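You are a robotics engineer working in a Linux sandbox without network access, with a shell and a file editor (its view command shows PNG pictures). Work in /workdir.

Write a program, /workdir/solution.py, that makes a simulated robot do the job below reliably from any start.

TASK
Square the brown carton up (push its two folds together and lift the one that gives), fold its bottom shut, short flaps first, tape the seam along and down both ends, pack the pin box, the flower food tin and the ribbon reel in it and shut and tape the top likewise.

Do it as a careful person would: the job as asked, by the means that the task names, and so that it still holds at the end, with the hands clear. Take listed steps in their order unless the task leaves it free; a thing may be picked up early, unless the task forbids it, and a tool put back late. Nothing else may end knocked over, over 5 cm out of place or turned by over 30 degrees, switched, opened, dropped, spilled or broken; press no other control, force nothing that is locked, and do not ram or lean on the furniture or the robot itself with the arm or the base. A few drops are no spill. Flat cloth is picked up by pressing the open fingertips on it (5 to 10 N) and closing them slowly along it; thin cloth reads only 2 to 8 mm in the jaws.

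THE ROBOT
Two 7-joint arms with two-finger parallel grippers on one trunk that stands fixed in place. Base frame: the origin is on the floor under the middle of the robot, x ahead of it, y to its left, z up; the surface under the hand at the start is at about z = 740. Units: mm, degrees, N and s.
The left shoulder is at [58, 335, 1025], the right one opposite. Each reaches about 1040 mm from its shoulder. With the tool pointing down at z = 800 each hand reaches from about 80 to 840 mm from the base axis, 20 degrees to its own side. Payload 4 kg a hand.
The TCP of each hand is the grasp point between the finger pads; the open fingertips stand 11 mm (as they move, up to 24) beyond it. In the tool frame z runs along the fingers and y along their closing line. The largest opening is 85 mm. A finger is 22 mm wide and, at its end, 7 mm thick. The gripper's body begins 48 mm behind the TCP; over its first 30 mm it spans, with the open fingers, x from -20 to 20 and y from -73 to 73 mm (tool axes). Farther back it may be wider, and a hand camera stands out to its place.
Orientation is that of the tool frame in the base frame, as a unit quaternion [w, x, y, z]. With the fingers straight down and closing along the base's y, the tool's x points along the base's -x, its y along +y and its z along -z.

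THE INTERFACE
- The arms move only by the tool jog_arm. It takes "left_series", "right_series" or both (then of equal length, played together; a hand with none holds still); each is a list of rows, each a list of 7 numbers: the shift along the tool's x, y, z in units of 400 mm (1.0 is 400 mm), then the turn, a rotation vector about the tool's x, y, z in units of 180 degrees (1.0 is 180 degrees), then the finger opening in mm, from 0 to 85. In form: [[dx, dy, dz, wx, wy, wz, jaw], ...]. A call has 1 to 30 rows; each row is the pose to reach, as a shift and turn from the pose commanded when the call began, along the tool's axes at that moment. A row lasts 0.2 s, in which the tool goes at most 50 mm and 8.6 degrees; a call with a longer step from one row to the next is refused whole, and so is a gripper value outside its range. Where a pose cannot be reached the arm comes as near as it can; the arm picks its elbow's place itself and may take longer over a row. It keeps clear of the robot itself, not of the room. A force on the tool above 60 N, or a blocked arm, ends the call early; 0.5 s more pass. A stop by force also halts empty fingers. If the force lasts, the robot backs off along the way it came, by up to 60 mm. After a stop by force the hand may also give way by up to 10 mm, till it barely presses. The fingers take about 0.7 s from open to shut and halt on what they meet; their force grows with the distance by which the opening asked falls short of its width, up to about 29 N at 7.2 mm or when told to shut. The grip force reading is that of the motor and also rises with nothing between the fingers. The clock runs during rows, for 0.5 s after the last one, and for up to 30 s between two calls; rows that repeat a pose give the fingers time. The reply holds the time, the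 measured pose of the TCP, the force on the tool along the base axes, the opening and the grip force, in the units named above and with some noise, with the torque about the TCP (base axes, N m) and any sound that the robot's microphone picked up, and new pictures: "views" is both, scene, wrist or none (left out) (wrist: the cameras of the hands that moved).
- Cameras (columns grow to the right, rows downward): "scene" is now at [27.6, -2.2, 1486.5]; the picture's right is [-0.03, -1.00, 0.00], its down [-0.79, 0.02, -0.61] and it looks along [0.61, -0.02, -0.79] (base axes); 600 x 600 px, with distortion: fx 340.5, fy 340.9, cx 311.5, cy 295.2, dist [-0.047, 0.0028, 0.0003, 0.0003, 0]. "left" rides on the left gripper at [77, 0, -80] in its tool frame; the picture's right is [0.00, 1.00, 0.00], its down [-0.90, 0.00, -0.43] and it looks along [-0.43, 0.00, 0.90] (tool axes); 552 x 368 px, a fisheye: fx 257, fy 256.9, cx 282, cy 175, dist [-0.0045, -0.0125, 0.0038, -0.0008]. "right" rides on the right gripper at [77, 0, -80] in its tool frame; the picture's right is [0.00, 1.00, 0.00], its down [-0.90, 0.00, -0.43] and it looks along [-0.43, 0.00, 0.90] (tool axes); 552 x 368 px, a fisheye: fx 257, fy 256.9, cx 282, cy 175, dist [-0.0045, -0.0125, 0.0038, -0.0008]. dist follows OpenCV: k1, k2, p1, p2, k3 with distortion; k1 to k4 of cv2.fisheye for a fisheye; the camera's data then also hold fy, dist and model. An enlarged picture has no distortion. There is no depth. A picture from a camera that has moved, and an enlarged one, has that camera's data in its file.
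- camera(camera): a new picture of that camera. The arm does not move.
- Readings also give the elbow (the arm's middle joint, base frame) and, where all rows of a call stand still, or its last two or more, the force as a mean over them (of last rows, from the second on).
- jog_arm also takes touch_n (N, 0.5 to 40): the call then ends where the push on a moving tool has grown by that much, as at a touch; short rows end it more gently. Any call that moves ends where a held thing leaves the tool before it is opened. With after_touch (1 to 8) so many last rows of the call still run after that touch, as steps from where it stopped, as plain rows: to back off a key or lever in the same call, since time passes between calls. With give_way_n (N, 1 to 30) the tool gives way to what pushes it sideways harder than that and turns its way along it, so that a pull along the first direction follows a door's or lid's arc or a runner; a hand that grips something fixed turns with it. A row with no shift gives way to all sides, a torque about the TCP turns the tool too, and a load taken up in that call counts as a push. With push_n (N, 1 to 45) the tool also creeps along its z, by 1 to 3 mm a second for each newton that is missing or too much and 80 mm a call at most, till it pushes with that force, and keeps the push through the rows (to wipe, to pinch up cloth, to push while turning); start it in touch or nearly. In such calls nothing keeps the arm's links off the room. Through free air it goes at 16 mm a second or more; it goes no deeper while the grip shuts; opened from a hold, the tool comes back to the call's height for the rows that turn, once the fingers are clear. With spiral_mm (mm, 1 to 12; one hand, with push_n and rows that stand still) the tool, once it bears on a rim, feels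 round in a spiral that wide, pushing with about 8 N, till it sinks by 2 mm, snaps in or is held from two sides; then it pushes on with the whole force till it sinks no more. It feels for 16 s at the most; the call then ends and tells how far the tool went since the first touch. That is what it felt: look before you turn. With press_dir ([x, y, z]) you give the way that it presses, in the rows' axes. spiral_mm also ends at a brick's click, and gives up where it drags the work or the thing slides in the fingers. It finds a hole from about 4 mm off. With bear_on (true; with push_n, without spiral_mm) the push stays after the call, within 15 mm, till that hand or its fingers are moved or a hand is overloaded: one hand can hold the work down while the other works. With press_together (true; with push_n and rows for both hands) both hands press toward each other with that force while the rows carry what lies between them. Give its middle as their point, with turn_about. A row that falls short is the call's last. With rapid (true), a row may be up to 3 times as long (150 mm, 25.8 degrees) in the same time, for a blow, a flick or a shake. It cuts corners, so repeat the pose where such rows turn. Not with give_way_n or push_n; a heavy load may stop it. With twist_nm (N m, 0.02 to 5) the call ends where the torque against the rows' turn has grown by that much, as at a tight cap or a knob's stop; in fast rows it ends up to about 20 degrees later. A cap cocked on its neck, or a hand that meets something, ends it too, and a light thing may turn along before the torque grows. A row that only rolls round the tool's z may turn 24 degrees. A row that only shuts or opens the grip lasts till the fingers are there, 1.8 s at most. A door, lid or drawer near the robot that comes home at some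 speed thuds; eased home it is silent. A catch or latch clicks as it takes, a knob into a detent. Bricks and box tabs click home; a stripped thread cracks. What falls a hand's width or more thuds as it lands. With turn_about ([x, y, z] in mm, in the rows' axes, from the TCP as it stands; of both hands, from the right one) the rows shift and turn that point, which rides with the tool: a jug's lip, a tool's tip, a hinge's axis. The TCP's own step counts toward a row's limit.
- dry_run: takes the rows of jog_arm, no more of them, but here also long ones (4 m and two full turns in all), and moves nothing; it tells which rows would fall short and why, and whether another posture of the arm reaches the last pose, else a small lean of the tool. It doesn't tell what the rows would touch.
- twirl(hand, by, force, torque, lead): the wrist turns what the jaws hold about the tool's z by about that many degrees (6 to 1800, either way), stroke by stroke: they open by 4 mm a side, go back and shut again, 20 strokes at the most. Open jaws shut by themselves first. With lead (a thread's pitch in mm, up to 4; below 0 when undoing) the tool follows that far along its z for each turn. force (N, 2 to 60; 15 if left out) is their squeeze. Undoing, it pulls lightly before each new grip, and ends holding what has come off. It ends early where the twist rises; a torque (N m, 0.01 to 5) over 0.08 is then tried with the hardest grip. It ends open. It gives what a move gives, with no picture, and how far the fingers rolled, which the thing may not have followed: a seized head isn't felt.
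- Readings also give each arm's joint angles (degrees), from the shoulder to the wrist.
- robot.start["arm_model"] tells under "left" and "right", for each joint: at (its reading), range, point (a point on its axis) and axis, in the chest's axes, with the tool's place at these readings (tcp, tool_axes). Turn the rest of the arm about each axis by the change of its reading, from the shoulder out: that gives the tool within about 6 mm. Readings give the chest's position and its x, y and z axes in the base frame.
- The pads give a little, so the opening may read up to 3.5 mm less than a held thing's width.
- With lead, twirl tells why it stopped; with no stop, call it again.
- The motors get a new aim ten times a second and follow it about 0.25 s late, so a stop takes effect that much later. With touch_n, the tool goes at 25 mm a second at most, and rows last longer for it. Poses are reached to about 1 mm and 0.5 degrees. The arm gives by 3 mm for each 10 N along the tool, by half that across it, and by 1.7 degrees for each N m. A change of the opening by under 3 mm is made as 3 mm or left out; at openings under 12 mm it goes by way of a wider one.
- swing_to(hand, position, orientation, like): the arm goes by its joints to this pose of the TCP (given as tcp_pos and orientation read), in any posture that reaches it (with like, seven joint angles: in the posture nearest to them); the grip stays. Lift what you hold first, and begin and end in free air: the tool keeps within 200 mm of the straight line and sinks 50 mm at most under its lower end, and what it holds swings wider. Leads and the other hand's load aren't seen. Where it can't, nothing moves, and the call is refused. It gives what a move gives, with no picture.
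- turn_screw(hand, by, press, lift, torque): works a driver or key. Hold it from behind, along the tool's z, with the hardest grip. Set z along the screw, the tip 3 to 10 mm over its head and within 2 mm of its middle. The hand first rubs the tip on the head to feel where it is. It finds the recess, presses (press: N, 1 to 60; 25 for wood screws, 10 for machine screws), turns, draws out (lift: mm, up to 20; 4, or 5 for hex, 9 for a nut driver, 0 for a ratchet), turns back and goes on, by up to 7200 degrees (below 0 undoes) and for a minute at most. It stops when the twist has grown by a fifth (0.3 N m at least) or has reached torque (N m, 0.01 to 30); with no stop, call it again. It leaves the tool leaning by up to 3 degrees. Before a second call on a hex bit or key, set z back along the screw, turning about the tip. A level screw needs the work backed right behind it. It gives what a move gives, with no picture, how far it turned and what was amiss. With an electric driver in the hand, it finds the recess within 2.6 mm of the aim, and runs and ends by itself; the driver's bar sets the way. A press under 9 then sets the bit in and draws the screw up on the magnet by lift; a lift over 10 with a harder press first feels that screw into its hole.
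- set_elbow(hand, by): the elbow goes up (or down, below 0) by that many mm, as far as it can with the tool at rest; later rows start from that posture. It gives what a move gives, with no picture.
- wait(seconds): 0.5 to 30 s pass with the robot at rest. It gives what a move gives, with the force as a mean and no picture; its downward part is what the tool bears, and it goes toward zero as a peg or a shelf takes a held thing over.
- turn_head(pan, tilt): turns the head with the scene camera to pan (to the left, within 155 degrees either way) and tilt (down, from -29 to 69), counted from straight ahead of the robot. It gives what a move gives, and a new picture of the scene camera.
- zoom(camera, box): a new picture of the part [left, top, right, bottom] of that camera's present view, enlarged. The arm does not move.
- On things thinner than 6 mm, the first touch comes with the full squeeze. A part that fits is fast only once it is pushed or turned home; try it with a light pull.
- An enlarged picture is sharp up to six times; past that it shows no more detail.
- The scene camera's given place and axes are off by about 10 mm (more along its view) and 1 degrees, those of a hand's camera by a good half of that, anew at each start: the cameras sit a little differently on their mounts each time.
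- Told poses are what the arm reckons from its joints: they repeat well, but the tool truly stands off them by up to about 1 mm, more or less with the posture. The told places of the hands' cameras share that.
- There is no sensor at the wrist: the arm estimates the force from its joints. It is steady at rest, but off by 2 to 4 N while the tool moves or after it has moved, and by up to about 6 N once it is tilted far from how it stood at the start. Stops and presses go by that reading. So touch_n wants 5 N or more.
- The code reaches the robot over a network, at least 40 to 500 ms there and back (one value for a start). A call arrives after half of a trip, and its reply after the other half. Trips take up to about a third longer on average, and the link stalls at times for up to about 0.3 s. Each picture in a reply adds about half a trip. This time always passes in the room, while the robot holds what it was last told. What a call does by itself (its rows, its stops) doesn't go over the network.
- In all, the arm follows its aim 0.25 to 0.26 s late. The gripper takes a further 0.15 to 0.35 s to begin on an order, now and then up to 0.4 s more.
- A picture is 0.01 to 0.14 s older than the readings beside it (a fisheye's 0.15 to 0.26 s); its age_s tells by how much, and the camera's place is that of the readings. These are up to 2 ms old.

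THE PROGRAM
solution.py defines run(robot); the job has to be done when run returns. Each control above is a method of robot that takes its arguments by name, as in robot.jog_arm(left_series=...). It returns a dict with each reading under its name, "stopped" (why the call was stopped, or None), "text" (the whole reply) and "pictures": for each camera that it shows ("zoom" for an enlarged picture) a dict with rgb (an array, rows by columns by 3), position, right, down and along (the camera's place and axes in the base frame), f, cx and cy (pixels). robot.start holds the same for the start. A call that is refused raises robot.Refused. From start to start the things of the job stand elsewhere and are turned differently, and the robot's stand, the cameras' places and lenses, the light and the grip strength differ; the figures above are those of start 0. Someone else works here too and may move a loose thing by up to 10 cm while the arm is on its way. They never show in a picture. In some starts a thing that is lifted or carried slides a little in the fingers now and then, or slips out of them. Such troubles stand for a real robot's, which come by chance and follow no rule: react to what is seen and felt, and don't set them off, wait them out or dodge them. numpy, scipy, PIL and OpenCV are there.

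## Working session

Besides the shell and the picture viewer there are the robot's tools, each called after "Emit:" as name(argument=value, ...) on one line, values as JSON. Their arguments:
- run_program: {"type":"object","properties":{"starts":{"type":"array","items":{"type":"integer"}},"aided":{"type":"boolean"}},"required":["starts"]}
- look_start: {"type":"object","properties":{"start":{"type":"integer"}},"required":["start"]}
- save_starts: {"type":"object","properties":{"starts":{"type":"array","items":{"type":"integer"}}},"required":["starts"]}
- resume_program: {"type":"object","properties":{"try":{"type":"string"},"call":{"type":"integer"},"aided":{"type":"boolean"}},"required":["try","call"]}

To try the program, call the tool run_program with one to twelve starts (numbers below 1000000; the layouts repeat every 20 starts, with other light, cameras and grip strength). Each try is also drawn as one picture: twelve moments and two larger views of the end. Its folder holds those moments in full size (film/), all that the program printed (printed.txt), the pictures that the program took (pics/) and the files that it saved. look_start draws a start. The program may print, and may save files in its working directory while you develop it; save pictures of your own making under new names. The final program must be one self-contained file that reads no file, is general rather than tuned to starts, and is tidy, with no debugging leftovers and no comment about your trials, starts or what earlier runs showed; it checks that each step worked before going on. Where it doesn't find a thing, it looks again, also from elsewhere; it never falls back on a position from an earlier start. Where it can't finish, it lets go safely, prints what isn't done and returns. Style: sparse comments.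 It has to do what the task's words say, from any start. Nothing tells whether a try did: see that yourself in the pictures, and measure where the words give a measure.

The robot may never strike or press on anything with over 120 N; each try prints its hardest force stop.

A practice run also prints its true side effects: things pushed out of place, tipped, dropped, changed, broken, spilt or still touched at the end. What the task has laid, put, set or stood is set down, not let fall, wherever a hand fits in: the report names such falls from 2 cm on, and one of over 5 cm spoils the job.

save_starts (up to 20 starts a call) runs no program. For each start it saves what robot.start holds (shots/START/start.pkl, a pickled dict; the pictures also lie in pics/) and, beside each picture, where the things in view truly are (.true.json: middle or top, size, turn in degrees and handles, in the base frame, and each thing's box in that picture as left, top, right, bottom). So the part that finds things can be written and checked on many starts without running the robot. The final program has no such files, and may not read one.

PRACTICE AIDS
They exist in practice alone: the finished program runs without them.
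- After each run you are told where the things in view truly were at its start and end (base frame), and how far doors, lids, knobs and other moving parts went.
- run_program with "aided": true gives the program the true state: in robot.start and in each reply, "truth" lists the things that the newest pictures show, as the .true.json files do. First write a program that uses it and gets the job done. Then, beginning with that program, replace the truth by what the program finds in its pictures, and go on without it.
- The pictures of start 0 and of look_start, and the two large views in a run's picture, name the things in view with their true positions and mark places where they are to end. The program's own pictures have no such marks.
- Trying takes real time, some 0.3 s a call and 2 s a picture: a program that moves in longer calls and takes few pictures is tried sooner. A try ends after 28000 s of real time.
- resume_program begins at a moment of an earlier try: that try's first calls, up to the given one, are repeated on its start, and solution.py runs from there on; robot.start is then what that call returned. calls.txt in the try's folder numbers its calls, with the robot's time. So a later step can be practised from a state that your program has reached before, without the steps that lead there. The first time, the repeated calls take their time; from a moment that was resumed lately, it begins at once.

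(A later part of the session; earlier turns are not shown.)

```bash
cd /workdir; ls; ls dev dev/parts; wc -l dev/parts/*; cat dev/parts/a_base.py dev/parts/b_models.py
```

```text
dev
m.png
m2.png
pics
runs
shots
solution.py
start0
dev:
__pycache__
build.sh
ed.py
fitgun.py
geo.py
harness.py
iktape.py
iktest.py
lib.py
mont.py
parts
plancheck.py
prof.py
prog.py
scan.py
steps.py
topall.py
vis.py

dev/parts:
a_base.py
b_models.py
c_vision.py
d_arms.py
e_plan.py
f_job.py
  107 dev/parts/a_base.py
  190 dev/parts/b_models.py
  210 dev/parts/c_vision.py
  113 dev/parts/d_arms.py
  100 dev/parts/e_plan.py
  761 dev/parts/f_job.py
 1481 total
"""Square a flat carton up, tape its bottom, pack three things in it and tape its top."""
import re
from collections import namedtuple

import cv2
import numpy as np
from scipy import ndimage
from scipy.optimize import least_squares
from scipy.spatial.transform import Rotation

X, Y, Z = np.eye(3)
TABLE = 740.0
SIDE = {'left': 1, 'right': -1}

Pose = namedtuple('Pose', 'p R jaw')
Place = namedtuple('Place', 'p R')
Stowing = namedtuple('Stowing', 'width lower slide facing leans')


class Failed(Exception):
    """A step did not have the result that it should have."""


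# ---------------------------------------------------------------- geometry

def vec(*values):
    return np.array(values, float)


def cos(degrees):
    return np.cos(np.radians(degrees))


def sin(degrees):
    return np.sin(np.radians(degrees))


def norm(v):
    return np.linalg.norm(v, axis=-1)


def unit(v):
    return v / norm(v)[..., None]


def at_height(p, z):
    return vec(p[0], p[1], z)


def heading(v):
    return np.degrees(np.arctan2(v[1], v[0]))


def direction(yaw):
    return vec(cos(yaw), sin(yaw), 0)


def wrap(degrees, middle=0):
    return (degrees - middle + 180) % 360 + middle - 180


def toward(v, way):
    """v or its opposite, whichever points more along way."""
    return v if v @ way >= 0 else -v


def turned(rotvec):
    return Rotation.from_rotvec(rotvec).as_matrix()


def rot(axis, degrees):
    return turned(unit(axis) * np.radians(degrees))


def rotvec(R):
    return Rotation.from_matrix(R).as_rotvec()


def frame(z, x):
    z = unit(z)
    x = unit(x - z * (x @ z))
    return np.column_stack([x, np.cross(z, x), z])


def down(yaw):
    return frame(-Z, -direction(yaw))


def leaning(way, degrees, camera):
    """Fingers down but tipped toward way, with the hand's camera on the given side."""
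    return frame(way * sin(degrees) - Z * cos(degrees), camera)


def tip_length(jaw):
    return np.sqrt(57.15 ** 2 - (jaw / 2 - 5) ** 2) - 32.1 - 0.6 * (1 - jaw / 85)


def touching(R, jaw, point, normal):
    """The pose in which the fingertips just touch a face at this point."""
    half = 11 * abs(normal @ R[:, 0]) + (jaw / 2 + 7) * abs(normal @ R[:, 1])
    return Pose(point + normal * half - R[:, 2] * tip_length(jaw), R, jaw)


def shifted(pose, by):
    return pose._replace(p=pose.p + by)


# ---------------------------------------------------------------- shapes

PLAIN, CARD, TAPE, RED, BLUE, GREEN, DARK, WHITE = range(8)


class Prism:
    """A convex outline drawn out along z. A model is a list of these."""

    def __init__(self, colour, outline, low, high, origin=np.zeros(3), axes=np.eye(3)):
        self.colour = colour
        a, b = (origin + np.c_[outline, np.full(len(outline), z)] @ axes.T for z in (low, high))
        after = np.roll(np.arange(len(a)), -1)
        self.edges = [*zip(a, a[after]), *zip(b, b[after]), *zip(a, b)]
        sides = unit(np.cross(a[after] - a, axes[:, 2]))
        sides *= np.sign(sides[0] @ (a[0] - a.mean(0)))
        self.normals = np.vstack([sides, -axes[:, 2], axes[:, 2]])
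        self.offsets = (self.normals * np.vstack([a, a[0], b[0]])).sum(1)


def rectangle(x0, x1, y0, y1):
    return [(x0, y0), (x1, y0), (x1, y1), (x0, y1)]


def circle(radius, x=0, y=0):
    return [(x + radius * cos(a), y + radius * sin(a)) for a in range(0, 360, 15)]


def link(a, b, radius):
    along = heading(np.subtract(b, a))
    return [(end[0] + radius * cos(along + turn + k), end[1] + radius * sin(along + turn + k))
            for end, turn in ((b, 0), (a, 180)) for k in (-90, -45, 0, 45, 90)]


# The carton's axes: u along its seams, h from bottom to top, d across; the origin is its middle.
HALF_U, HALF_D, BOARD, FLAP = 100, 70, 3.5, 71
HINGE = {'short': 47, 'long': 51}
BOTTOM, TOP = -1, 1


def carton_model(skew, folds):
    """skew is 90 when it is square; folds holds four flap angles for either end."""
    rise = 2 * HALF_D * vec(cos(skew), 0, sin(skew))
    left, right = vec(-HALF_U, 0, -HALF_D), vec(HALF_U, 0, -HALF_D)
    corners = [left, right, right + rise, left + rise]
    model = []
    for i, kind in enumerate(('long', 'short') * 2):
        a, b = corners[i], corners[(i + 1) % 4]
        along, half = unit(b - a), norm(b - a) / 2
        out = np.cross(Y, along)
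        middle = (a + b + out * BOARD) / 2
        wall = rectangle(-half, half, -HINGE[kind], HINGE[kind])
        model.append(Prism(CARD, wall, -BOARD / 2, BOARD / 2, middle, np.c_[along, Y, out]))
        for end in (BOTTOM, TOP):
            way = end * Y * cos(folds[end][i]) - out * sin(folds[end][i])
            model.append(Prism(CARD, rectangle(BOARD - half, half - BOARD, 0, FLAP), -BOARD / 2, BOARD / 2,
                               middle + end * Y * HINGE[kind], np.c_[along, way, np.cross(along, way)]))
    return model


# The gun's axes: x from handle to nose, z along its roll, upward as it lies on its side plate.
ROLLER, ROLLER_RADIUS = vec(141.5, -50.5, 0), 12
GUN_GRIP, GUN_HEIGHT = vec(-48, -17, -1), 29
GUN = [Prism(RED, rectangle(-151, -25, -27, -8), -16, 15),
       Prism(TAPE, circle(54.5, 36.5, 8), -24, 24),
       Prism(RED, circle(37.5, 36.5, 8), -24, 24.5),
       Prism(PLAIN, circle(ROLLER_RADIUS, *ROLLER[:2]), -25, 25)]

CALIBRATION_JAW = 58
FINGERS = [Prism(colour, np.array(outline) * (1, side), -half, half, axes=np.c_[Z, Y, -X])
           for side in (1, -1) for colour, half, outline in (
               (DARK, 18, link((-77.7, 61.8), (-30.4, 54.6), 5.7)),
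               (DARK, 19, link((-75.6, 13.1), (-24, 36.1), 6)),
               (DARK, 13, [(-36, 48.4), (-24.4, 52.5), (-21, 42.9), (-33.6, 39.8)]),
               (DARK, 7, rectangle(-30, 13, 36, 42.5)),
               (PLAIN, 11, rectangle(-18.6, 19.7, 28.5, 36)),
               (DARK, 15, [(-77, 0), (-77, 40), (-49.6, 18), (-47.5, 15), (-47.5, 0)]))]


class Thing:
    """Something on the table. discs are (x, y, radius, height) in its own axes and cover it."""

    def __init__(self, name, colour, model, height, discs, symmetry):
        self.name, self.colour, self.model, self.symmetry = name, colour, model, symmetry
        self.height, self.discs = height, np.array(discs, float)
        self.place = Place(vec(0, 0, TABLE + height / 2), np.eye(3))
        self.packed = False

    def middle(self):
        return self.place.p

    def radius(self):
        return (norm(self.discs[:, :2]) + self.discs[:, 2]).max()

    def rests(self):
        """The ways in which it may lie on the table."""
        return [self.place]

    def posts(self):
        """Upright cylinders (x, y, radius, top) that the hands have to keep clear of."""
        feet = self.place.p + self.discs[:, :2] @ self.place.R[:, :2].T
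        return np.c_[feet[:, :2], self.discs[:, 2], TABLE + self.discs[:, 3]]


class Carton(Thing):
    def __init__(self):
        super().__init__('carton', CARD, None, 2 * (HALF_D + BOARD), [], 180)
        self.skew, self.folds = 2, {BOTTOM: [0] * 4, TOP: [0] * 4}
        self.reshape()

    def reshape(self):
        self.model = carton_model(self.skew, self.folds)

    def middle(self):
        return self.place.p + self.place.R @ vec(cos(self.skew), 0, sin(self.skew) - 1) * HALF_D

    def radius(self):
        return 165 + 45 * cos(self.skew)

    def posts(self):
        marks = np.vstack([np.linspace(a, b, 12) for prism in self.model for a, b in prism.edges[:4]])
        marks = self.place.p + marks @ self.place.R.T
        return np.c_[marks[:, :2], np.full(len(marks), 6), marks[:, 2] + BOARD]

    def extent(self, way):
        """How far the squared carton reaches from its middle in this direction."""
        u, h, d = way @ self.place.R
        ends = BOARD / 2 if min(self.folds[TOP if h > 0 else BOTTOM]) > 80 else FLAP - 0.5
        return abs(u) * (HALF_U + BOARD) + abs(h) * (HINGE['long'] + ends) + abs(d) * (HALF_D + BOARD)

    def rests(self):
        if self.skew < 80:
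            return [self.place]
        turns = [rot(Z, yaw) @ R for R in (np.eye(3), rot(Y, 90)) for yaw in (0, 180)] + [rot(X, 90), rot(X, -90)]
        return [Place(at_height(self.place.p, TABLE + self.extent(-self.place.R @ R[2])), R) for R in turns]

    def seam(self):
        """The way along the seam toward the robot."""
        return toward(self.place.R[:, 0], -X)


def tape_gun():
    discs = [(36, 8, 55, 58), (105, -35, 28, 54), (141, -50, 14, 55), (-15, 5, 30, 4)]
    discs += [(x, -17, 13, 45) for x in range(-142, -20, 15)]
    return Thing('tape gun', RED, GUN, 2 * GUN_HEIGHT, discs, 360)


def leaflet():
    sheet = Prism(WHITE, rectangle(-210, 210, 0, 282), -1, 0, -Z * 132, frame(Z * sin(20) - X * cos(20), -Y))
    discs = [(x, y, 10, 3 * x + 15) for x in (10, 35, 60, 85) for y in range(-200, 201, 20)]
    return Thing('leaflet', WHITE, [sheet], 264, discs, 360)


def goods():
    """Each thing to pack, its width in the jaws, and how it goes in.

    It is lowered and then slid along the seam, to stations counted from the carton's middle away from the
    robot. The hand's camera faces the same way (1) or back (-1), and the wrist leans toward it.
    """
    box = [Prism(BLUE, rectangle(-40, 40, -25, 25), -14, 14)]
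    reel = [Prism(RED, circle(26.5), -15, 15)]
    tin = [Prism(GREEN, circle(24.5), -20, 20), Prism(PLAIN, circle(25.7), 10, 19.5)]
    halves = [(x, 0, 32, 28) for x in (-17, 17)]
    return {Thing('pin box', BLUE, box, 28, halves, 180): Stowing(50, -50, -59, 1, (15, 22)),
            Thing('ribbon reel', RED, reel, 30, [(0, 0, 27, 30)], 0): Stowing(54, 64, 72, -1, (22, 28)),
            Thing('flower food tin', GREEN, tin, 40, [(0, 0, 26, 40)], 0): Stowing(52, 12, 12, 1, (-12, -25))}


TABLE_EDGE = [Prism(CARD, rectangle(0, 2, -400, 400), -30, 0)]


def gaps(points, posts):
    """Distance from each point to each post."""
    aside = norm(points[..., None, :2] - posts[:, :2]) - posts[:, 2]
    return np.hypot(np.maximum(aside, 0), np.maximum(points[..., None, 2] - posts[:, 3], 0))


def clearance(pose, posts):
    half = pose.jaw / 2
    balls = np.array([ball for s in (1, -1) for ball in (
        (0, s * (half + 5), 12, 11), (0, s * (half + 7), -8, 11), (0, s * (half + 22), -30, 15),
        (0, s * 56, -72, 17), (55, s * 25, -143, 27))] + [
        (79, 0, -92, 23), (-35, 0, -98, 22), (0, 0, -90, 40), (0, 0, -160, 47), (0, 0, -235, 47), (0, 0, -310, 50)])
    return (gaps(pose.p + balls[:, :3] @ pose.R.T, posts) - balls[:, 3:]).min()


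def stretch(hand, pose):
    """The share of the arm's length that the pose takes."""
    return norm(pose.p - pose.R[:, 2] * 310 - vec(58, SIDE[hand] * 335, 1025)) / 725
```

```bash
cd /workdir; cat dev/parts/c_vision.py dev/parts/d_arms.py
```

```text
# ---------------------------------------------------------------- finding things in pictures

def cast(model, eye, rays):
    """Depth, face normal and colour of what each ray meets first."""
    depth, normal, colour = np.full(len(rays), 1e6), np.zeros_like(rays), np.full(len(rays), PLAIN)
    for prism in model:
        slope = rays @ prism.normals.T + 1e-12
        reach = (prism.offsets - prism.normals @ eye) / slope
        enter = np.where(slope < 0, reach, -np.inf)
        near = enter.max(1)
        hit = (near < np.where(slope > 0, reach, np.inf).min(1)) & (near < depth)
        depth[hit], normal[hit], colour[hit] = near[hit], prism.normals[enter.argmax(1)[hit]], prism.colour
    return depth, normal, colour


def visible_edges(model, eye, spacing):
    """Points on the edges that show from eye, the way across each, and the colours on both sides."""
    a, b = np.array([edge for prism in model for edge in prism.edges]).transpose(1, 0, 2)
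    counts = np.maximum(1, norm(b - a) / spacing).astype(int)
    share = np.concatenate([(np.arange(n) + 0.5) / n for n in counts])
    along = np.repeat(b - a, counts, 0)
    points = np.repeat(a, counts, 0) + along * share[:, None]
    across = unit(np.cross(along, points - eye))
    (d1, n1, c1), (d2, n2, c2) = (cast(model, eye, unit(points + across * k - eye)) for k in (0.6, -0.6))
    differ = (c1 != c2) | (abs(d1 - d2) > 12) | ((n1 * n2).sum(1) < 0.9)
    keep = differ & (abs(np.minimum(d1, d2) - norm(points - eye)) < 3.5)
    return points[keep], across[keep], c1[keep], c2[keep]


def ramp(value, none, full):
    return np.clip((value - none) / (full - none), 0, 1)


def blurred(image, sigma):
    return cv2.GaussianBlur(image, (0, 0), sigma)


def gradient(image):
    return np.stack([cv2.Sobel(image, -1, 1, 0), cv2.Sobel(image, -1, 0, 1)], -1) / 8


class Picture:
    """An enlarged picture. white is the table's colour; mount corrects the camera's given pose."""

    def __init__(self, shot, white=None, mount=np.zeros(6)):
        axes = np.column_stack([shot['right'], shot['down'], shot['along']])
        self.eye = np.array(shot['position']) + axes @ mount[:3]
        self.axes = axes @ turned(np.radians(mount[3:]))
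        self.f, self.centre = shot['f'], vec(shot['cx'], shot['cy'])
        rgb = blurred(shot['rgb'].astype(np.float32), 0.8) + 2
        self.rgb = rgb / np.float32(np.median(rgb) if white is None else white)
        self.fields = {}

    def project(self, points):
        local = (points - self.eye) @ self.axes
        return self.centre + self.f * local[..., :2] / local[..., 2:]

    def sample(self, image, points):
        """The image's values at rows of points."""
        return cv2.remap(image, self.project(points).astype(np.float32), None, cv2.INTER_LINEAR)

    def mask(self, colour):
        r, g, b = self.rgb.transpose(2, 0, 1)
        light = (r + g + b) / 3
        warm, purple = (r - b) / (3 * light), (r - 2 * g + b) / (3 * light)
        ramps = {CARD: ((warm, .06, .13), (purple, .18, .1)),
                 TAPE: ((warm, .24, .32), (purple, .18, .1)),
                 RED: ((purple, .1, .22),),
                 BLUE: ((warm, -.1, -.2),),
                 GREEN: ((purple, -.1, -.22),),
                 DARK: ((light, .62, .45),),
                 WHITE: ((light, 1.1, 1.4),)}[colour]
        return np.prod([ramp(*arguments) for arguments in ramps], 0)

    def field(self, colour, sigma):
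        """The slope of a colour's mask or, for PLAIN, the doubled direction of any edge."""
        key = colour, round(sigma, 1)
        if key not in self.fields:
            if colour != PLAIN:
                self.fields[key] = gradient(blurred(self.mask(colour), sigma)) * (2.5 * sigma)
            else:
                slope = gradient(np.log(self.rgb))
                gx, gy = slope[..., 0], slope[..., 1]
                scale = blurred((gx * gx + gy * gy).sum(2), 3) + 0.02 ** 2
                doubled = np.dstack([(gx * gx - gy * gy).sum(2), (2 * gx * gy).sum(2)]) / scale[..., None]
                self.fields[key] = blurred(doubled, sigma) * (0.4 * sigma)
        return self.fields[key]

    def agreement(self, model, place, blur):
        """Points on the model's edges, and a function that tells how well they match the picture at some shifts."""
        points, across, outer, inner = visible_edges(model, (self.eye - place.p) @ place.R, max(3, 2 * blur - 2))
        points, across = points @ place.R.T + place.p, across @ place.R.T
        nx, ny = unit(self.project(points + across) - self.project(points)).T
        sigma = max(1.2, blur * self.f / norm(place.p - self.eye))
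        weights = {PLAIN: np.c_[nx * nx - ny * ny, 2 * nx * ny] / len(points)}
        borders = max(1, np.sum(outer != inner))
        for colour in {*outer, *inner} - {PLAIN}:
            sign = (outer == colour) * 1.0 - (inner == colour)
            weights[colour] = np.c_[nx, ny] * sign[:, None] * min(1, blur / 3) / borders

        def match(marks, shifts=np.zeros((1, 3))):
            marks, shifts = (np.float32(v @ self.axes).T for v in (marks - self.eye, shifts))
            x, y, z = np.ascontiguousarray(marks)[:, None] + np.ascontiguousarray(shifts)[..., None]
            pixels = [k / z * np.float32(self.f) + np.float32(centre) for k, centre in zip((x, y), self.centre)]
            return sum(cv2.remap(self.field(colour, sigma), *pixels, cv2.INTER_LINEAR).reshape(len(z), -1)
                       @ np.float32(weight).ravel() for colour, weight in weights.items())
        return points, match

    def score(self, model, place):
        points, match = self.agreement(model, place, 2)
        return match(points)[0]

    def fit(self, model, place, reach, turn, plane=np.eye(3), finest=0.3):
        """Slide and turn the model in a plane, coarse to fine, till its edges lie on the picture's."""
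        step = np.clip(reach / 6, 2, 9)
        while step > finest:
            points, match = self.agreement(model, place, step * 0.8)
            middle = points.mean(0)
            notch = np.degrees(step / norm(points - middle).max())
            shifts = step * np.arange(-(reach // step), reach // step + 1)
            shifts = np.dstack(np.meshgrid(shifts, shifts)).reshape(-1, 2) @ plane[:, :2].T
            options = []
            for degrees in notch * np.arange(-(turn // notch), turn // notch + 1):
                R = rot(plane[:, 2], degrees)
                scores = match((points - middle) @ R.T + middle, shifts)
                options.append((scores.max(), R, shifts[scores.argmax()]))
            _, R, shift = max(options, key=lambda option: option[0])
            place = Place(middle + R @ (place.p - middle) + shift, R @ place.R)
            reach, turn, step = step * 1.25, min(turn, notch * 1.25), step / 2.5
        return place

    def best(self, model, places):
        return max(places, key=lambda place: self.score(model, place))

    def search(self, thing, rest):
        """The likeliest place of a thing anywhere in the picture, lying as it does at rest."""
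        offset, radius = rest.R @ thing.place.R.T @ (thing.place.p - thing.middle()), thing.radius()
        grid = np.meshgrid(np.arange(280, 900, 5.), np.arange(-750, 450, 5.), rest.p[2] - offset[2])
        grid = np.stack(grid, -1)[:, :, 0]
        mask = self.sample(self.mask(thing.colour), grid)
        size = radius / 15 if thing.colour == CARD else 4
        blobs = blurred(mask, size) - blurred(mask, 2 * size)
        peaks = np.flatnonzero(blobs == ndimage.maximum_filter(blobs, 15))
        places = []
        for seed in grid.reshape(-1, 3)[peaks[np.argsort(-blobs.flat[peaks])[:4]]]:
            for yaw in range(0, max(thing.symmetry, 1), 60):
                start = Place(seed + rot(Z, yaw) @ offset, rot(Z, yaw) @ rest.R)
                places.append(self.fit(thing.model, start, min(radius * 0.7, 110), min(thing.symmetry, 33), finest=2))
        return self.fit(thing.model, self.best(thing.model, places), 8, min(thing.symmetry, 4))


class Eyes:
    def __init__(self, robot):
        self.robot = robot
        self.scene = robot.turn_head(pan=-10, tilt=50)['pictures']['scene']
        self.white, self.mount = None, np.zeros(6)

    def shot(self, centre, radius):
        view = centre - self.scene['position']
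        depth = view @ self.scene['along']
        size = self.scene['rgb'].shape[0]
        half = np.clip(self.scene['f'] * radius * norm(view) / depth ** 2, size / 12, size / 2)
        middle = vec(self.scene['cx'], self.scene['cy'])
        middle += self.scene['f'] * vec(view @ self.scene['right'], view @ self.scene['down']) / depth
        corner = np.clip(middle - half, 0, size - 2 * half).astype(int)
        box = [*corner.tolist(), *(corner + int(2 * half)).tolist()]
        return self.robot.zoom(camera='scene', box=box)['pictures']['zoom']

    def look(self, centre, radius):
        return Picture(self.shot(centre, radius), self.white, self.mount)

    def look_from(self, hand):
        return Picture(self.robot.zoom(camera=hand, box=[112, 5, 452, 345])['pictures']['zoom'], self.white)

    def overview(self):
        """The whole work place; the commonest colour on the table sets the white."""
        shot = self.shot(vec(560, -130, TABLE + 60), 480)
        grid = np.stack(np.meshgrid(np.arange(430, 720, 4.), np.arange(-620, 260, 4.), TABLE), -1)[:, :, 0]
        picture = Picture(shot, 1, self.mount)
        colours = picture.sample(picture.rgb, grid).reshape(-1, 3)
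        colours = colours[colours.all(1)]
        tints = colours / colours.sum(1, keepdims=True)
        near = np.ones(len(tints), bool)
        for spread in (0.05, 0.03, 0.02):
            near = norm(tints - np.median(tints[near], 0)) < spread
        self.white = np.median(colours[near], 0)
        return Picture(shot, self.white, self.mount)

    def calibrate(self, views):
        """Correct the scene camera's pose by pictures of the fingers at known poses. Returns the misfit in mm."""
        for reach, turn in ((50, 4), (12, 2), (4, 1)):
            marks = []
            for shot, poses in views:
                picture = Picture(shot, None, self.mount)
                for pose in poses:
                    seen = picture.fit(FINGERS, Place(pose.p, pose.R), reach, turn, frame(pose.p - picture.eye, Y))
                    ray = unit(seen.p - 35 * seen.R[:, 2] - picture.eye) @ picture.axes
                    marks.append((ray, pose.p - 35 * pose.R[:, 2]))
            rays, points = map(np.array, zip(*marks))
            axes = np.column_stack([self.scene[key] for key in ('right', 'down', 'along')])

            def misfit(mount):
                local = ((points - self.scene['position']) @ axes - mount[:3]) @ turned(np.radians(mount[3:]))
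                return np.cross(local, rays)

            self.mount = least_squares(lambda mount: np.r_[misfit(mount).ravel(), mount / (25, 25, 40, 2, 2, 2)],
                                       self.mount, loss='soft_l1').x
        return np.sort(norm(misfit(self.mount)))[-2]


# ---------------------------------------------------------------- moving the arms

def between(a, b, share):
    return Pose(a.p + (b.p - a.p) * share, a.R @ turned(rotvec(a.R.T @ b.R) * share), a.jaw + (b.jaw - a.jaw) * share)


def tilt_and_yaw(hand, R):
    """The yaw is counted within the range of that hand's last joint."""
    axis = np.cross(R[:, 2], Z)
    tilt = axis * np.arccos(np.clip(-R[2, 2], -1, 1)) / max(norm(axis), 1e-9)
    return tilt, wrap(heading(-turned(-tilt) @ R[:, 0]), SIDE[hand] * 145)


class Arms:
    """Takes the hands through poses in the base frame. Ways are given as {hand: [poses]}."""

    def __init__(self, robot):
        self.robot, self.reply = robot, robot.start
        self.aim = {hand: self.pose(hand)._replace(jaw=85) for hand in SIDE}
        self.carrying = set()
        self.heard = []

    def pose(self, hand):
        R = Rotation.from_quat(np.roll(self.reply[hand + '_orientation'], -1)).as_matrix()
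        return Pose(np.array(self.reply[hand + '_tcp_pos']), R, self.reply[hand + '_gripper_width'])

    def force(self, hand):
        return np.array(self.reply[hand + '_contact_force'])

    def moment(self, hand):
        return np.array(self.reply[hand + '_moment'])

    def forget_aims(self):
        self.aim = {hand: self.pose(hand)._replace(jaw=aim.jaw) for hand, aim in self.aim.items()}

    def row(self, hand, pose):
        aim = self.aim[hand]
        return [*map(float, (pose.p - aim.p) @ aim.R / 400), *map(float, rotvec(aim.R.T @ pose.R) / np.pi),
                float(np.clip(pose.jaw, 0, 85))]

    def play(self, rows, **options):
        """Returns True if a touch ended it."""
        while True:
            count = min(30, *map(len, rows.values()))
            self.reply = self.robot.jog_arm(**options, **{
                hand + '_series': [self.row(hand, pose) for pose in poses[:count]] for hand, poses in rows.items()})
            text, stopped = self.reply['text'], self.reply['stopped']
            self.heard += re.findall(r'\w+', ' '.join(re.findall(r'heard: (.*)', text)))
            if stopped and (row := re.search(r'row (\d+)', stopped)):
                count = min(count, int(row[1]))
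            self.aim.update({hand: poses[count - 1] for hand, poses in rows.items()})
            misses = [(norm(self.aim[hand].p - self.pose(hand).p),
                       np.degrees(norm(rotvec(self.aim[hand].R.T @ self.pose(hand).R)))) for hand in rows]
            if stopped or 'out of reach' in text:
                self.forget_aims()
            if stopped and 'left the tool' in stopped:
                if lost := {hand for hand in self.carrying if f'{hand} hand' in stopped}:
                    self.carrying -= lost
                    raise Failed('it slipped out of the fingers')
                rows = {hand: [between(self.aim[hand], poses[count - 1], 0.5)] + poses[count - 1:]
                        for hand, poses in rows.items()}
                continue
            if stopped and 'touch_n' in options and 'as was asked' in stopped:
                return True
            if stopped:
                raise Failed(stopped)
            if 'out of reach' in text and any(far > 20 or askew > 10 for far, askew in misses):
                raise Failed('a pose is out of reach')
            rows = {hand: poses[count:] for hand, poses in rows.items()}
            if not all(rows.values()):
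                return False
            if 'out of reach' in text:
                rows = {hand: [between(self.aim[hand], poses[0], k) for k in (1 / 3, 2 / 3)] + poses
                        for hand, poses in rows.items()}

    def move(self, ways, step=40, turn=8, hold=0, **options):
        """Straight from pose to pose, at most step mm and turn degrees a row; hold rows let the force settle."""
        rows = {hand: [self.aim[hand]] for hand in ways}
        for i in range(max(map(len, ways.values()))):
            legs = {hand: (rows[hand][-1], way[min(i, len(way) - 1)]) for hand, way in ways.items()}
            count = max(int(max(norm(b.p - a.p) / step, np.degrees(norm(rotvec(a.R.T @ b.R))) / turn) * 0.999) + 1
                        for a, b in legs.values())
            for hand, (a, b) in legs.items():
                rows[hand] += [between(a, b, k / count) for k in range(1, count + 1)]
        return self.play({hand: poses[1:] + poses[-1:] * hold for hand, poses in rows.items()}, **options)

    def together(self, stages, **options):
        """stages is a list of {hand: pose}."""
        return self.move({hand: [stage[hand] for stage in stages] for hand in stages[0]}, **options)

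    def fly(self, goals, **options):
        """Through free air, turning each hand the way round that its wrist allows."""
        ways, count = {}, 1
        for hand, goal in goals.items():
            ways[hand] = start, end = self.aim[hand], goal
            (tilt0, yaw0), (tilt1, yaw1) = tilt_and_yaw(hand, start.R), tilt_and_yaw(hand, end.R)
            turn = np.hypot(np.degrees(norm(tilt1 - tilt0)), yaw1 - yaw0)
            count = max(count, int(max(norm(end.p - start.p) / 45, turn / 7.6)) + 1)
        for hand, (start, end) in ways.items():
            (tilt0, yaw0), (tilt1, yaw1) = tilt_and_yaw(hand, start.R), tilt_and_yaw(hand, end.R)
            ways[hand] = [Pose(start.p + (end.p - start.p) * k,
                               turned(tilt0 + (tilt1 - tilt0) * k) @ down(yaw0 + (yaw1 - yaw0) * k), end.jaw)
                          for k in np.arange(1, count + 1) / count]
        self.move(ways, step=48, turn=8.3, **options)

    def shift(self, shifts, **options):
        return self.move({hand: [shifted(self.aim[hand], by)] for hand, by in shifts.items()}, **options)

    def grip(self, hand, jaw):
        self.play({hand: [self.aim[hand]._replace(jaw=jaw)]})
        return self.pose(hand).jaw
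```

```bash
cd /workdir; cat dev/parts/e_plan.py; cat dev/harness.py; cat dev/ed.py; cat dev/build.sh
```

```text
# ---------------------------------------------------------------- planning

FLAT_HALF = vec(HALF_U + HALF_D, HINGE['long'] + FLAP)
HANDS_HALF = vec(HALF_U + HALF_D + 62, 70)
GRASP_HEIGHT = 20


def excess(value, low, high):
    return np.maximum(0, np.maximum(low - value, value - high))


def overlap(x, y, yaw, half, posts):
    """How deep the posts stand in a rectangle at each of these places; below 0, how far off they are."""
    dx, dy = posts[:, 0] - x[..., None], posts[:, 1] - y[..., None]
    c, s = cos(yaw)[..., None], sin(yaw)[..., None]
    u, h = abs(dx * c + dy * s) - half[0], abs(dy * c - dx * s) - half[1]
    distance = np.hypot(np.maximum(u, 0), np.maximum(h, 0)) + np.minimum(np.maximum(u, h), 0)
    return (posts[:, 2] - distance).max(-1)


def drag_route(start, fixed, movable, edge):
    """Places (x, y, yaw) by which the flat carton gets to lie across the robot with room at both folds.

    fixed is the posts that must not be touched, movable those of each thing that could be set aside.
    The route holds only the start if the carton lies well enough.
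    """
    cell, origin = vec(12, 12, 5), np.array((18, 20, 36))
    x, y, yaw = np.meshgrid(*[at + size * np.arange(-k, k) for at, size, k in zip(start, cell, origin)], indexing='ij')
    flat, hands = (overlap(x, y, yaw, half, fixed) for half in (FLAT_HALF, HANDS_HALF))
    final = (8 * excess(wrap(yaw, -90), -96, -84) + 2 * excess(x, max(470, edge + 110), 590) + excess(y, -215, -70)
             + 1.5 * np.maximum(np.maximum(flat, hands) + 15, 0) + 10 * np.maximum(np.maximum(flat, hands), 0))
    toll = 0.5 * np.maximum(flat + 8, 0) + 0.3 * excess(x, edge + 85, 720)
    for posts in movable:
        flat, hands = (overlap(x, y, yaw, half, posts) for half in (FLAT_HALF, HANDS_HALF))
        final += 30 * ramp(np.maximum(flat, hands), -12, 0)
        toll += 2 * ramp(flat, 0, 10)
    toll[[0, -1]] = toll[:, [0, -1]] = 1e6
    steps = np.stack(np.meshgrid(*[(-1, 0, 1)] * 3, indexing='ij'), -1)
    cost = final
    for _ in range(60):
        cost = np.minimum(final, toll + ndimage.grey_erosion(cost, structure=-norm(steps), mode='wrap'))
    route = [origin]
    while cost[tuple(route[-1] % cost.shape)] < final[tuple(route[-1] % cost.shape)] and len(route) < 70:
        options = [(cost[tuple((route[-1] + step) % cost.shape)] + norm(step), tuple(step))
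                   for step in steps.reshape(-1, 3) if step.any()]
        route.append(route[-1] + min(options)[1])
    if final[tuple(origin)] - final[tuple(route[-1] % cost.shape)] < 45:
        route = route[:1]
    return start + (route - origin) * cell


def hindrance(route, posts):
    """How deep the posts stand in the flat carton's way or where the hands need room at its folds."""
    return max(overlap(*route.T, FLAT_HALF, posts).max() - 12, overlap(*route[-1:].T, HANDS_HALF, posts).max())


def free_spot(thing, route, posts, edge):
    """The nearest place for a thing that is clear of the carton's route and of other things."""
    options = []
    for x in np.arange(edge + 50, 680, 15):
        for y in np.arange(60, 275, 15):
            shift = at_height((x, y), thing.place.p[2]) - thing.place.p
            moved = thing.posts() + (*shift[:2], 0, 0)
            room = (gaps(moved[:, :3] * (1, 1, 0), posts).min(1) - moved[:, 2]).min()
            options.append((norm(shift) + 8 * max(0, hindrance(route, moved) + 25) + 4 * max(0, 50 - room), shift))
    return min(options, key=lambda option: option[0])[1]


def work_spot(posts, edge, foot):
    """Where the carton can be turned and taped: clear of the table's edge, the leaflet and loose things."""
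    spots = np.stack(np.meshgrid(np.arange(470, 590, 5.), np.arange(-190, -85, 5.), TABLE), -1).reshape(-1, 3)
    cost = (3 * excess(spots[:, 0], edge + 116, foot - 209) + 0.15 * norm(spots - vec(510, -135, TABLE))
            + np.maximum(0, 175 - gaps(spots, posts).min(1)))
    return spots[cost.argmin()]


def holding(middle, camera, lean, roll, jaw):
    """The left hand's pose with this point between the pads."""
    R = rot(camera, roll) @ leaning(-camera, lean, camera)
    return Pose(middle - R[:, 2] * 8, R, jaw)


def best_grasp(thing, stowing, posts):
    """The pose in which to take a thing, and its lean."""
    yaws = heading(thing.place.R[:, 0]) + np.arange(0, 360, thing.symmetry or 15)
    options = []
    for yaw in yaws:
        for lean in stowing.leans:
            for roll in (0, -10, 10, -18, 18):
                height = TABLE + GRASP_HEIGHT + 45 * abs(sin(roll))
                pose = holding(at_height(thing.place.p, height), direction(yaw), lean, roll, stowing.width + 22)
                wrist = tilt_and_yaw('left', pose.R)[1]
                room = min(clearance(shifted(pose, Z * lift), posts) for lift in (0, 40))
                cost = (abs(roll) + 0.3 * abs(lean) + 4 * excess(room, 12, np.inf) + 2 * excess(wrist, 0, 280)
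                        + 0.03 * abs(wrist - 90 * (1 + stowing.facing))
                        + 2000 * excess(stretch('left', shifted(pose, Z * 60)), 0.42, 0.95))
                options.append((cost, pose, lean))
    return min(options, key=lambda option: option[0])[1:]


import sys,os,glob,pickle,time,traceback,re
sys.path.insert(0,'/workdir/dev')
from vis import *
import prog
class Proxy:
    def __init__(s,robot):
        s._r=robot; s.start=robot.start; s.Refused=robot.Refused; s.t=robot.start['time']; s.truth={}; s.n=0; s.shot=None; s.log=open('moves.txt','w'); s.last=robot.start
    def __getattr__(s,k):
        f=getattr(s._r,k)
        def call(**kw):
            r=f(**kw); s.t=r.get('time',s.t)
            if 'left_tcp_pos' in r: s.last=r
            if r.get('pictures'):
                t=r.get('truth') or []
                s.truth={o['name'].replace('brown carton ',''):o for o in (t['things'] if isinstance(t,dict) else t)}
            if k=='zoom':
                s.shot=r['pictures']['zoom']; s.n+=1
                d=dict(s.shot); d['rgb']=cv2.imencode('.png',d['rgb'])[1]
                pickle.dump(dict(shot=d,truth=s.truth,t=s.t,r={a:b for a,b in s.last.items() if a.startswith(('left_','right_'))},camera=kw['camera']),open('z%02d.pkl'%s.n,'wb'))
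            ex=' // '.join(l for l in r['text'].split('\n') if not l.startswith(('time','left_','right_','chest','head','truth','stops so far')) and 'joints allow a turn' not in l)
            if k=='jog_arm':
                who=[f.name+':%d'%f.lineno for f in traceback.extract_stack() if f.filename.endswith('prog.py') and f.name not in ('play','move','together','shift')][-2:]
                o='[%.1f] %s'%(s.t,'>'.join(who))
                for h in SIDE:
                    if h+'_series' not in kw and norm(np.array(r[h+'_contact_force']))>5: o+=' | (%s F%s)'%(h[0],np.array(r[h+'_contact_force']))
                    if h+'_series' in kw: o+=' | %s%d %s F%s M%s w%.1f q%s'%(h[0],len(kw[h+'_series']),np.round(r[h+'_tcp_pos']).astype(int),np.array(r[h+'_contact_force']),np.round(np.array(r[h+'_moment'])*100).astype(int),r[h+'_gripper_width'],np.round(r[h+'_joint angles']).astype(int))
                s.log.write(re.sub(r'\s+',' ',o).replace('[ ','[')+(' !! '+ex if ex else '')+'\n'); s.log.flush()
                if 'out of reach' in ex or (r['stopped'] and 'left the tool' not in ex): print('   ![%.0f] %s %s'%(s.t,who[-1],ex[:330]),flush=True)
            return r
        return call
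FL={BOTTOM:['front bottom flap','right bottom flap','back bottom flap','left bottom flap'],TOP:['front top flap','right top flap','back top flap','left top flap']}
def true_frame(t):
    h=u=None
    for k in ('right wall','back wall','left wall'):
        if k in t: h=-vec(*t[k]['axis'])
    for k,sg in (('front bottom flap',-1),('front top flap',1),('back bottom flap',1),('back top flap',-1)):
        if k in t: u=sg*vec(*t[k]['axis']); break
    if h is None or u is None or 'brown carton' not in t: return None
    R=frame(np.cross(u,h),u)
    return Place(vec(*t['brown carton']['centre'])+R[:,2]*71.75,R)
def compare(job,thing,t):
    o='%s %s yaw %.1f'%(thing.name,thing.place.p,heading(thing.place.R[:,0] if abs(thing.place.R[2,0])<.7 else thing.place.R[:,2]))
    if thing is job.carton:
        o+=' skew %d'%thing.skew; f=true_frame(t)
        if f: o+=' ERR %s %s'%(thing.place.p-f.p,np.degrees(rotvec(thing.place.R@f.R.T)))
        if 'left wall' in t: o+=' true skew %d'%t['left wall']['now']
        if t: o+=' folds '+' '.join('/'.join(str(int(t[k]['now'])) if k in t else '?' for k in FL[e]) for e in FL)
    else:
        c=[v for k,v in t.items() if k.endswith(thing.name) and 'centre' in v]
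        if c: o+=' ERR %s %.1f'%(thing.place.p-c[0]['centre'],(heading(thing.place.R[:,0])-c[0]['yaw']+90)%180-90 if thing.symmetry else 0)+(' tilt %d'%c[0]['tilt'] if c[0]['tilt']>2 else '')
    return o
def instrument(job,px):
    def save(pic,items,tag): cv2.imwrite('v%02d_%s.jpg'%(px.n,tag.replace(' ','_')),draw(px.shot,pic,items))
    last={}
    look=job.eyes.look
    def look2(*a): last['p']=look(*a); return last['p']
    job.eyes.look=look2
    def wrapm(name,after):
        f=getattr(job,name)
        def g(*a):
            try: r=f(*a)
            except Failed:
                after(None,*a); raise
            after(r,*a); return r
        setattr(job,name,g)
    def loc(r,thing):
        p=last['p']; print('  [%.0f] z%02d %.2f %s'%(px.t,px.n,p.score(thing.model,thing.place),compare(job,thing,px.truth)),'' if r else 'FAILED',flush=True); save(p,[(thing.model,thing.place)],thing.name)
    wrapm('locate',loc)
    wrapm('measure_skew',lambda r,*a: loc(1,job.carton))
    wrapm('measure_folds',lambda r,*a: (print('   folds',r),loc(1,job.carton)))
    def gun(r):
        tool=job.arms.pose('right'); h=job.gun_in_hand; pl=Place(tool.p+tool.R@h.p,tool.R@h.R); o=''
        g=px.truth.get('red tape gun')
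        if g:
            c=(vec(*g['centre'])-tool.p)@tool.R; v=(vec(*g['centre'])-g['handles'][0])@tool.R; o='true %s tau %.1f'%(c,np.degrees(np.arctan2(v[2],v[0])))
        print('  [%.0f] z%02d %.2f gun in hand'%(px.t,px.n,last['p'].score(GUN,pl)),h.p,r,o,flush=True); save(last['p'],[(GUN,pl)],'held')
    wrapm('measure_gun',gun)
    def tp(r,picture,stations):
        right=np.cross(Z,job.carton.seam()); line=np.array([job.on_lid(*q) for q in stations])
        m,*fl=(np.log(np.median(picture.sample(picture.rgb,np.array([line+right*o for o in os])),(0,1))) for os in ((-12,-6,6,12),(36,40,44),(-36,-40,-44)))
        print('   tape',stations[0],r,[np.round(100*(m-f)).astype(int).tolist() for f in fl])
    wrapm('shows_tape',tp)
    def held(r,thing):
        t=job.arms.pose('left')
        if 'left' in job.arms.carrying:
            for k,v in px.truth.items():
                if 'centre' in v and norm(v['centre']-t.p)<45: print('   held',k,(v['centre']-t.p)@t.R,'tilt',v['tilt'],'yaw',v['yaw'],'w',t.jaw)
    wrapm('locate',held)
def state(job):
    d={k:v for k,v in job.__dict__.items() if k not in ('arms','eyes','troubles') and not callable(v)}
    for k in ('arms','eyes'): d[k]={a:b for a,b in getattr(job,k).__dict__.items() if a!='robot' and not callable(b)}
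    return d
def begin(robot):
    px=Proxy(robot); first=0
    if robot.start['time']>1:
        best=None
        for f in glob.glob('/workdir/runs/*/step_*.pkl'):
            if abs(float(f.split('_')[-1][:-4])-robot.start['time'])<.06:
                d=pickle.load(open(f,'rb'))
                if all(norm(np.subtract(d['arms']['reply'][h+'_tcp_pos'],robot.start[h+'_tcp_pos']))<1 for h in SIDE) and (best is None or f>best[0]): best=f,d
        print('state',best[0]); first=int(best[0].split('_')[-2]); d=best[1]
        job=Job.__new__(Job); job.arms=Arms.__new__(Arms); job.eyes=Eyes.__new__(Eyes)
        for k in ('arms','eyes'): getattr(job,k).__dict__.update(d.pop(k)); getattr(job,k).robot=px
        job.__dict__.update(d); job.troubles=Failed,robot.Refused
        fresh=[Carton(),tape_gun(),leaflet(),*goods()]
        for a,b in zip([job.gun,job.leaflet,*job.goods],fresh[1:]): a.model=b.model; a.discs=b.discs
        job.goods=dict(zip(job.goods,goods().values()))
    else: job=Job(px)
    instrument(job,px)
    return job,px,first
def far_view(job,px):
    R=frame(vec(.1,-.7,-.7),Z); a=job.arms
    job.stand_by(left=90,right=-90); a.fly({'left':Pose(job.on_lid(-145,40)+Y*120,R,85)},hold=1); job.eyes.look_from('left'); print('  far view z%02d'%px.n); job.stand_by(left=90,right=-90)
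def go(robot,last=99,retry=True):
    import builtins
    log=open('log.txt','w'); out=builtins.print
    def pr(*a,**k):
        k.pop('flush',None); out(*a,**k,file=log,flush=True); t=' '.join(map(str,a))
        if t.startswith(('Trying','FAILED','== end','Not')): out(t[:200],flush=True)
    builtins.print=pr
    job,px,first=begin(robot); t0=time.time()
    init=Failed.__init__
    def note(self,*a):
        init(self,*a); print('   !! [%.1f] %s @ %s'%(px.t,a,' > '.join('%s:%d'%(f.name,f.lineno) for f in traceback.extract_stack() if f.filename.endswith('prog.py'))))
    Failed.__init__=note
    for i,(name,f,*a) in list(enumerate(job.steps()))[first:last+1]:
        pickle.dump(state(job),open('step_%02d_%.1f.pkl'%(i,px.t),'wb'))
        print('== %d %s  t=%.1f real=%d'%(i,name,px.t,time.time()-t0),flush=True)
        try:
            if retry:
                if not job.attempt(name,f,*a): print('Not done: step',i,name); job.attempt('let go',job.let_go); return job,px
            else: f(*a)
        except Failed as e:
            print('FAILED',e); print(' > '.join('%s:%d'%(f.name,f.lineno) for f in traceback.extract_tb(e.__traceback__) if f.filename.endswith('prog.py'))); px.camera(camera='scene'); return job,px
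        if i==13 and job.leaflet.posts()[:,0].min()>740: far_view(job,px)
        if i==0: print('  mount',job.eyes.mount)
        if i==1: print('  edge %.0f leaflet %s white %s'%(job.edge,job.leaflet.place.p,job.eyes.white))
    pickle.dump(state(job),open('step_%02d_%.1f.pkl'%(i+1,px.t),'wb'))
    print('== end t=%.1f real=%d'%(px.t,time.time()-t0))
    return job,px
def mid(robot,run,step):
    """A job in the middle of a step: the state of that step's beginning, the arms as they are."""
    px=Proxy(robot); d=pickle.load(open(glob.glob('/workdir/runs/%s/step_%02d_*.pkl'%(run,step))[0],'rb'))
    job=Job.__new__(Job); job.eyes=Eyes.__new__(Eyes); job.eyes.__dict__.update(d.pop('eyes')); job.eyes.robot=px
    d.pop('arms'); job.__dict__.update(d); job.arms=Arms(px); job.arms.aim={h:job.arms.pose(h) for h in SIDE}
    instrument(job,px); return job,px
def tape_state(job,px,free,tag=''):
    a=job.arms; s=job.carton.seam(); w=np.cross(Z,s); t=a.pose('right'); h=job.gun_in_hand; R=t.R@h.R; r=t.p+t.R@(h.p+h.R@ROLLER)-job.on_lid(0,0); F=a.force('right')-free
    print('%s roller s%.1f w%.1f z%.1f pitch %.1f | F s%.1f w%.1f z%.1f M%s L%s %s'%(tag,r@s,r@w,r[2],np.degrees(np.arctan2(R[:,0]@s,-R[2,0])),F@s,F@w,F[2],a.moment('right')*100,a.force('left'),a.heard),flush=True); a.heard.clear()
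def true_gun(job,px):
    t=job.arms.pose('right'); job.eyes.look(job.on_lid(130,0),170); g=px.truth.get('red tape gun')
    if g:
        c=(vec(*g['centre'])-t.p)@t.R; v=(vec(*g['centre'])-g['handles'][0])@t.R; print('   z%02d true gun %s tau %.1f'%(px.n,c,np.degrees(np.arctan2(v[2],v[0]))),'carton',true_frame(px.truth) and true_frame(px.truth).p)
import subprocess
def rep(part,old,new):
    import glob
    p=glob.glob('/workdir/dev/parts/%s_*.py'%part)[0]; s=open(p).read()
    assert s.count(old)==1,(s.count(old),old[:80])
    open(p,'w').write(s.replace(old,new))
def between(part,start,end,new):
    import glob
    p=glob.glob('/workdir/dev/parts/%s_*.py'%part)[0]; s=open(p).read()
    assert s.count(start)==1,(s.count(start),start)
    a=s.index(start); b=s.index(end,a+1) if end else len(s)
    open(p,'w').write(s[:a]+new+s[b:])
def build():
    subprocess.run('sh /workdir/dev/build.sh; cd /workdir/dev; python3 -c "import prog"; wc -l prog.py; awk \'length>120{print FILENAME": "FNR" long"}\' prog.py',shell=True)
cd /workdir/dev; cat parts/[a-z]_*.py > prog.py
```

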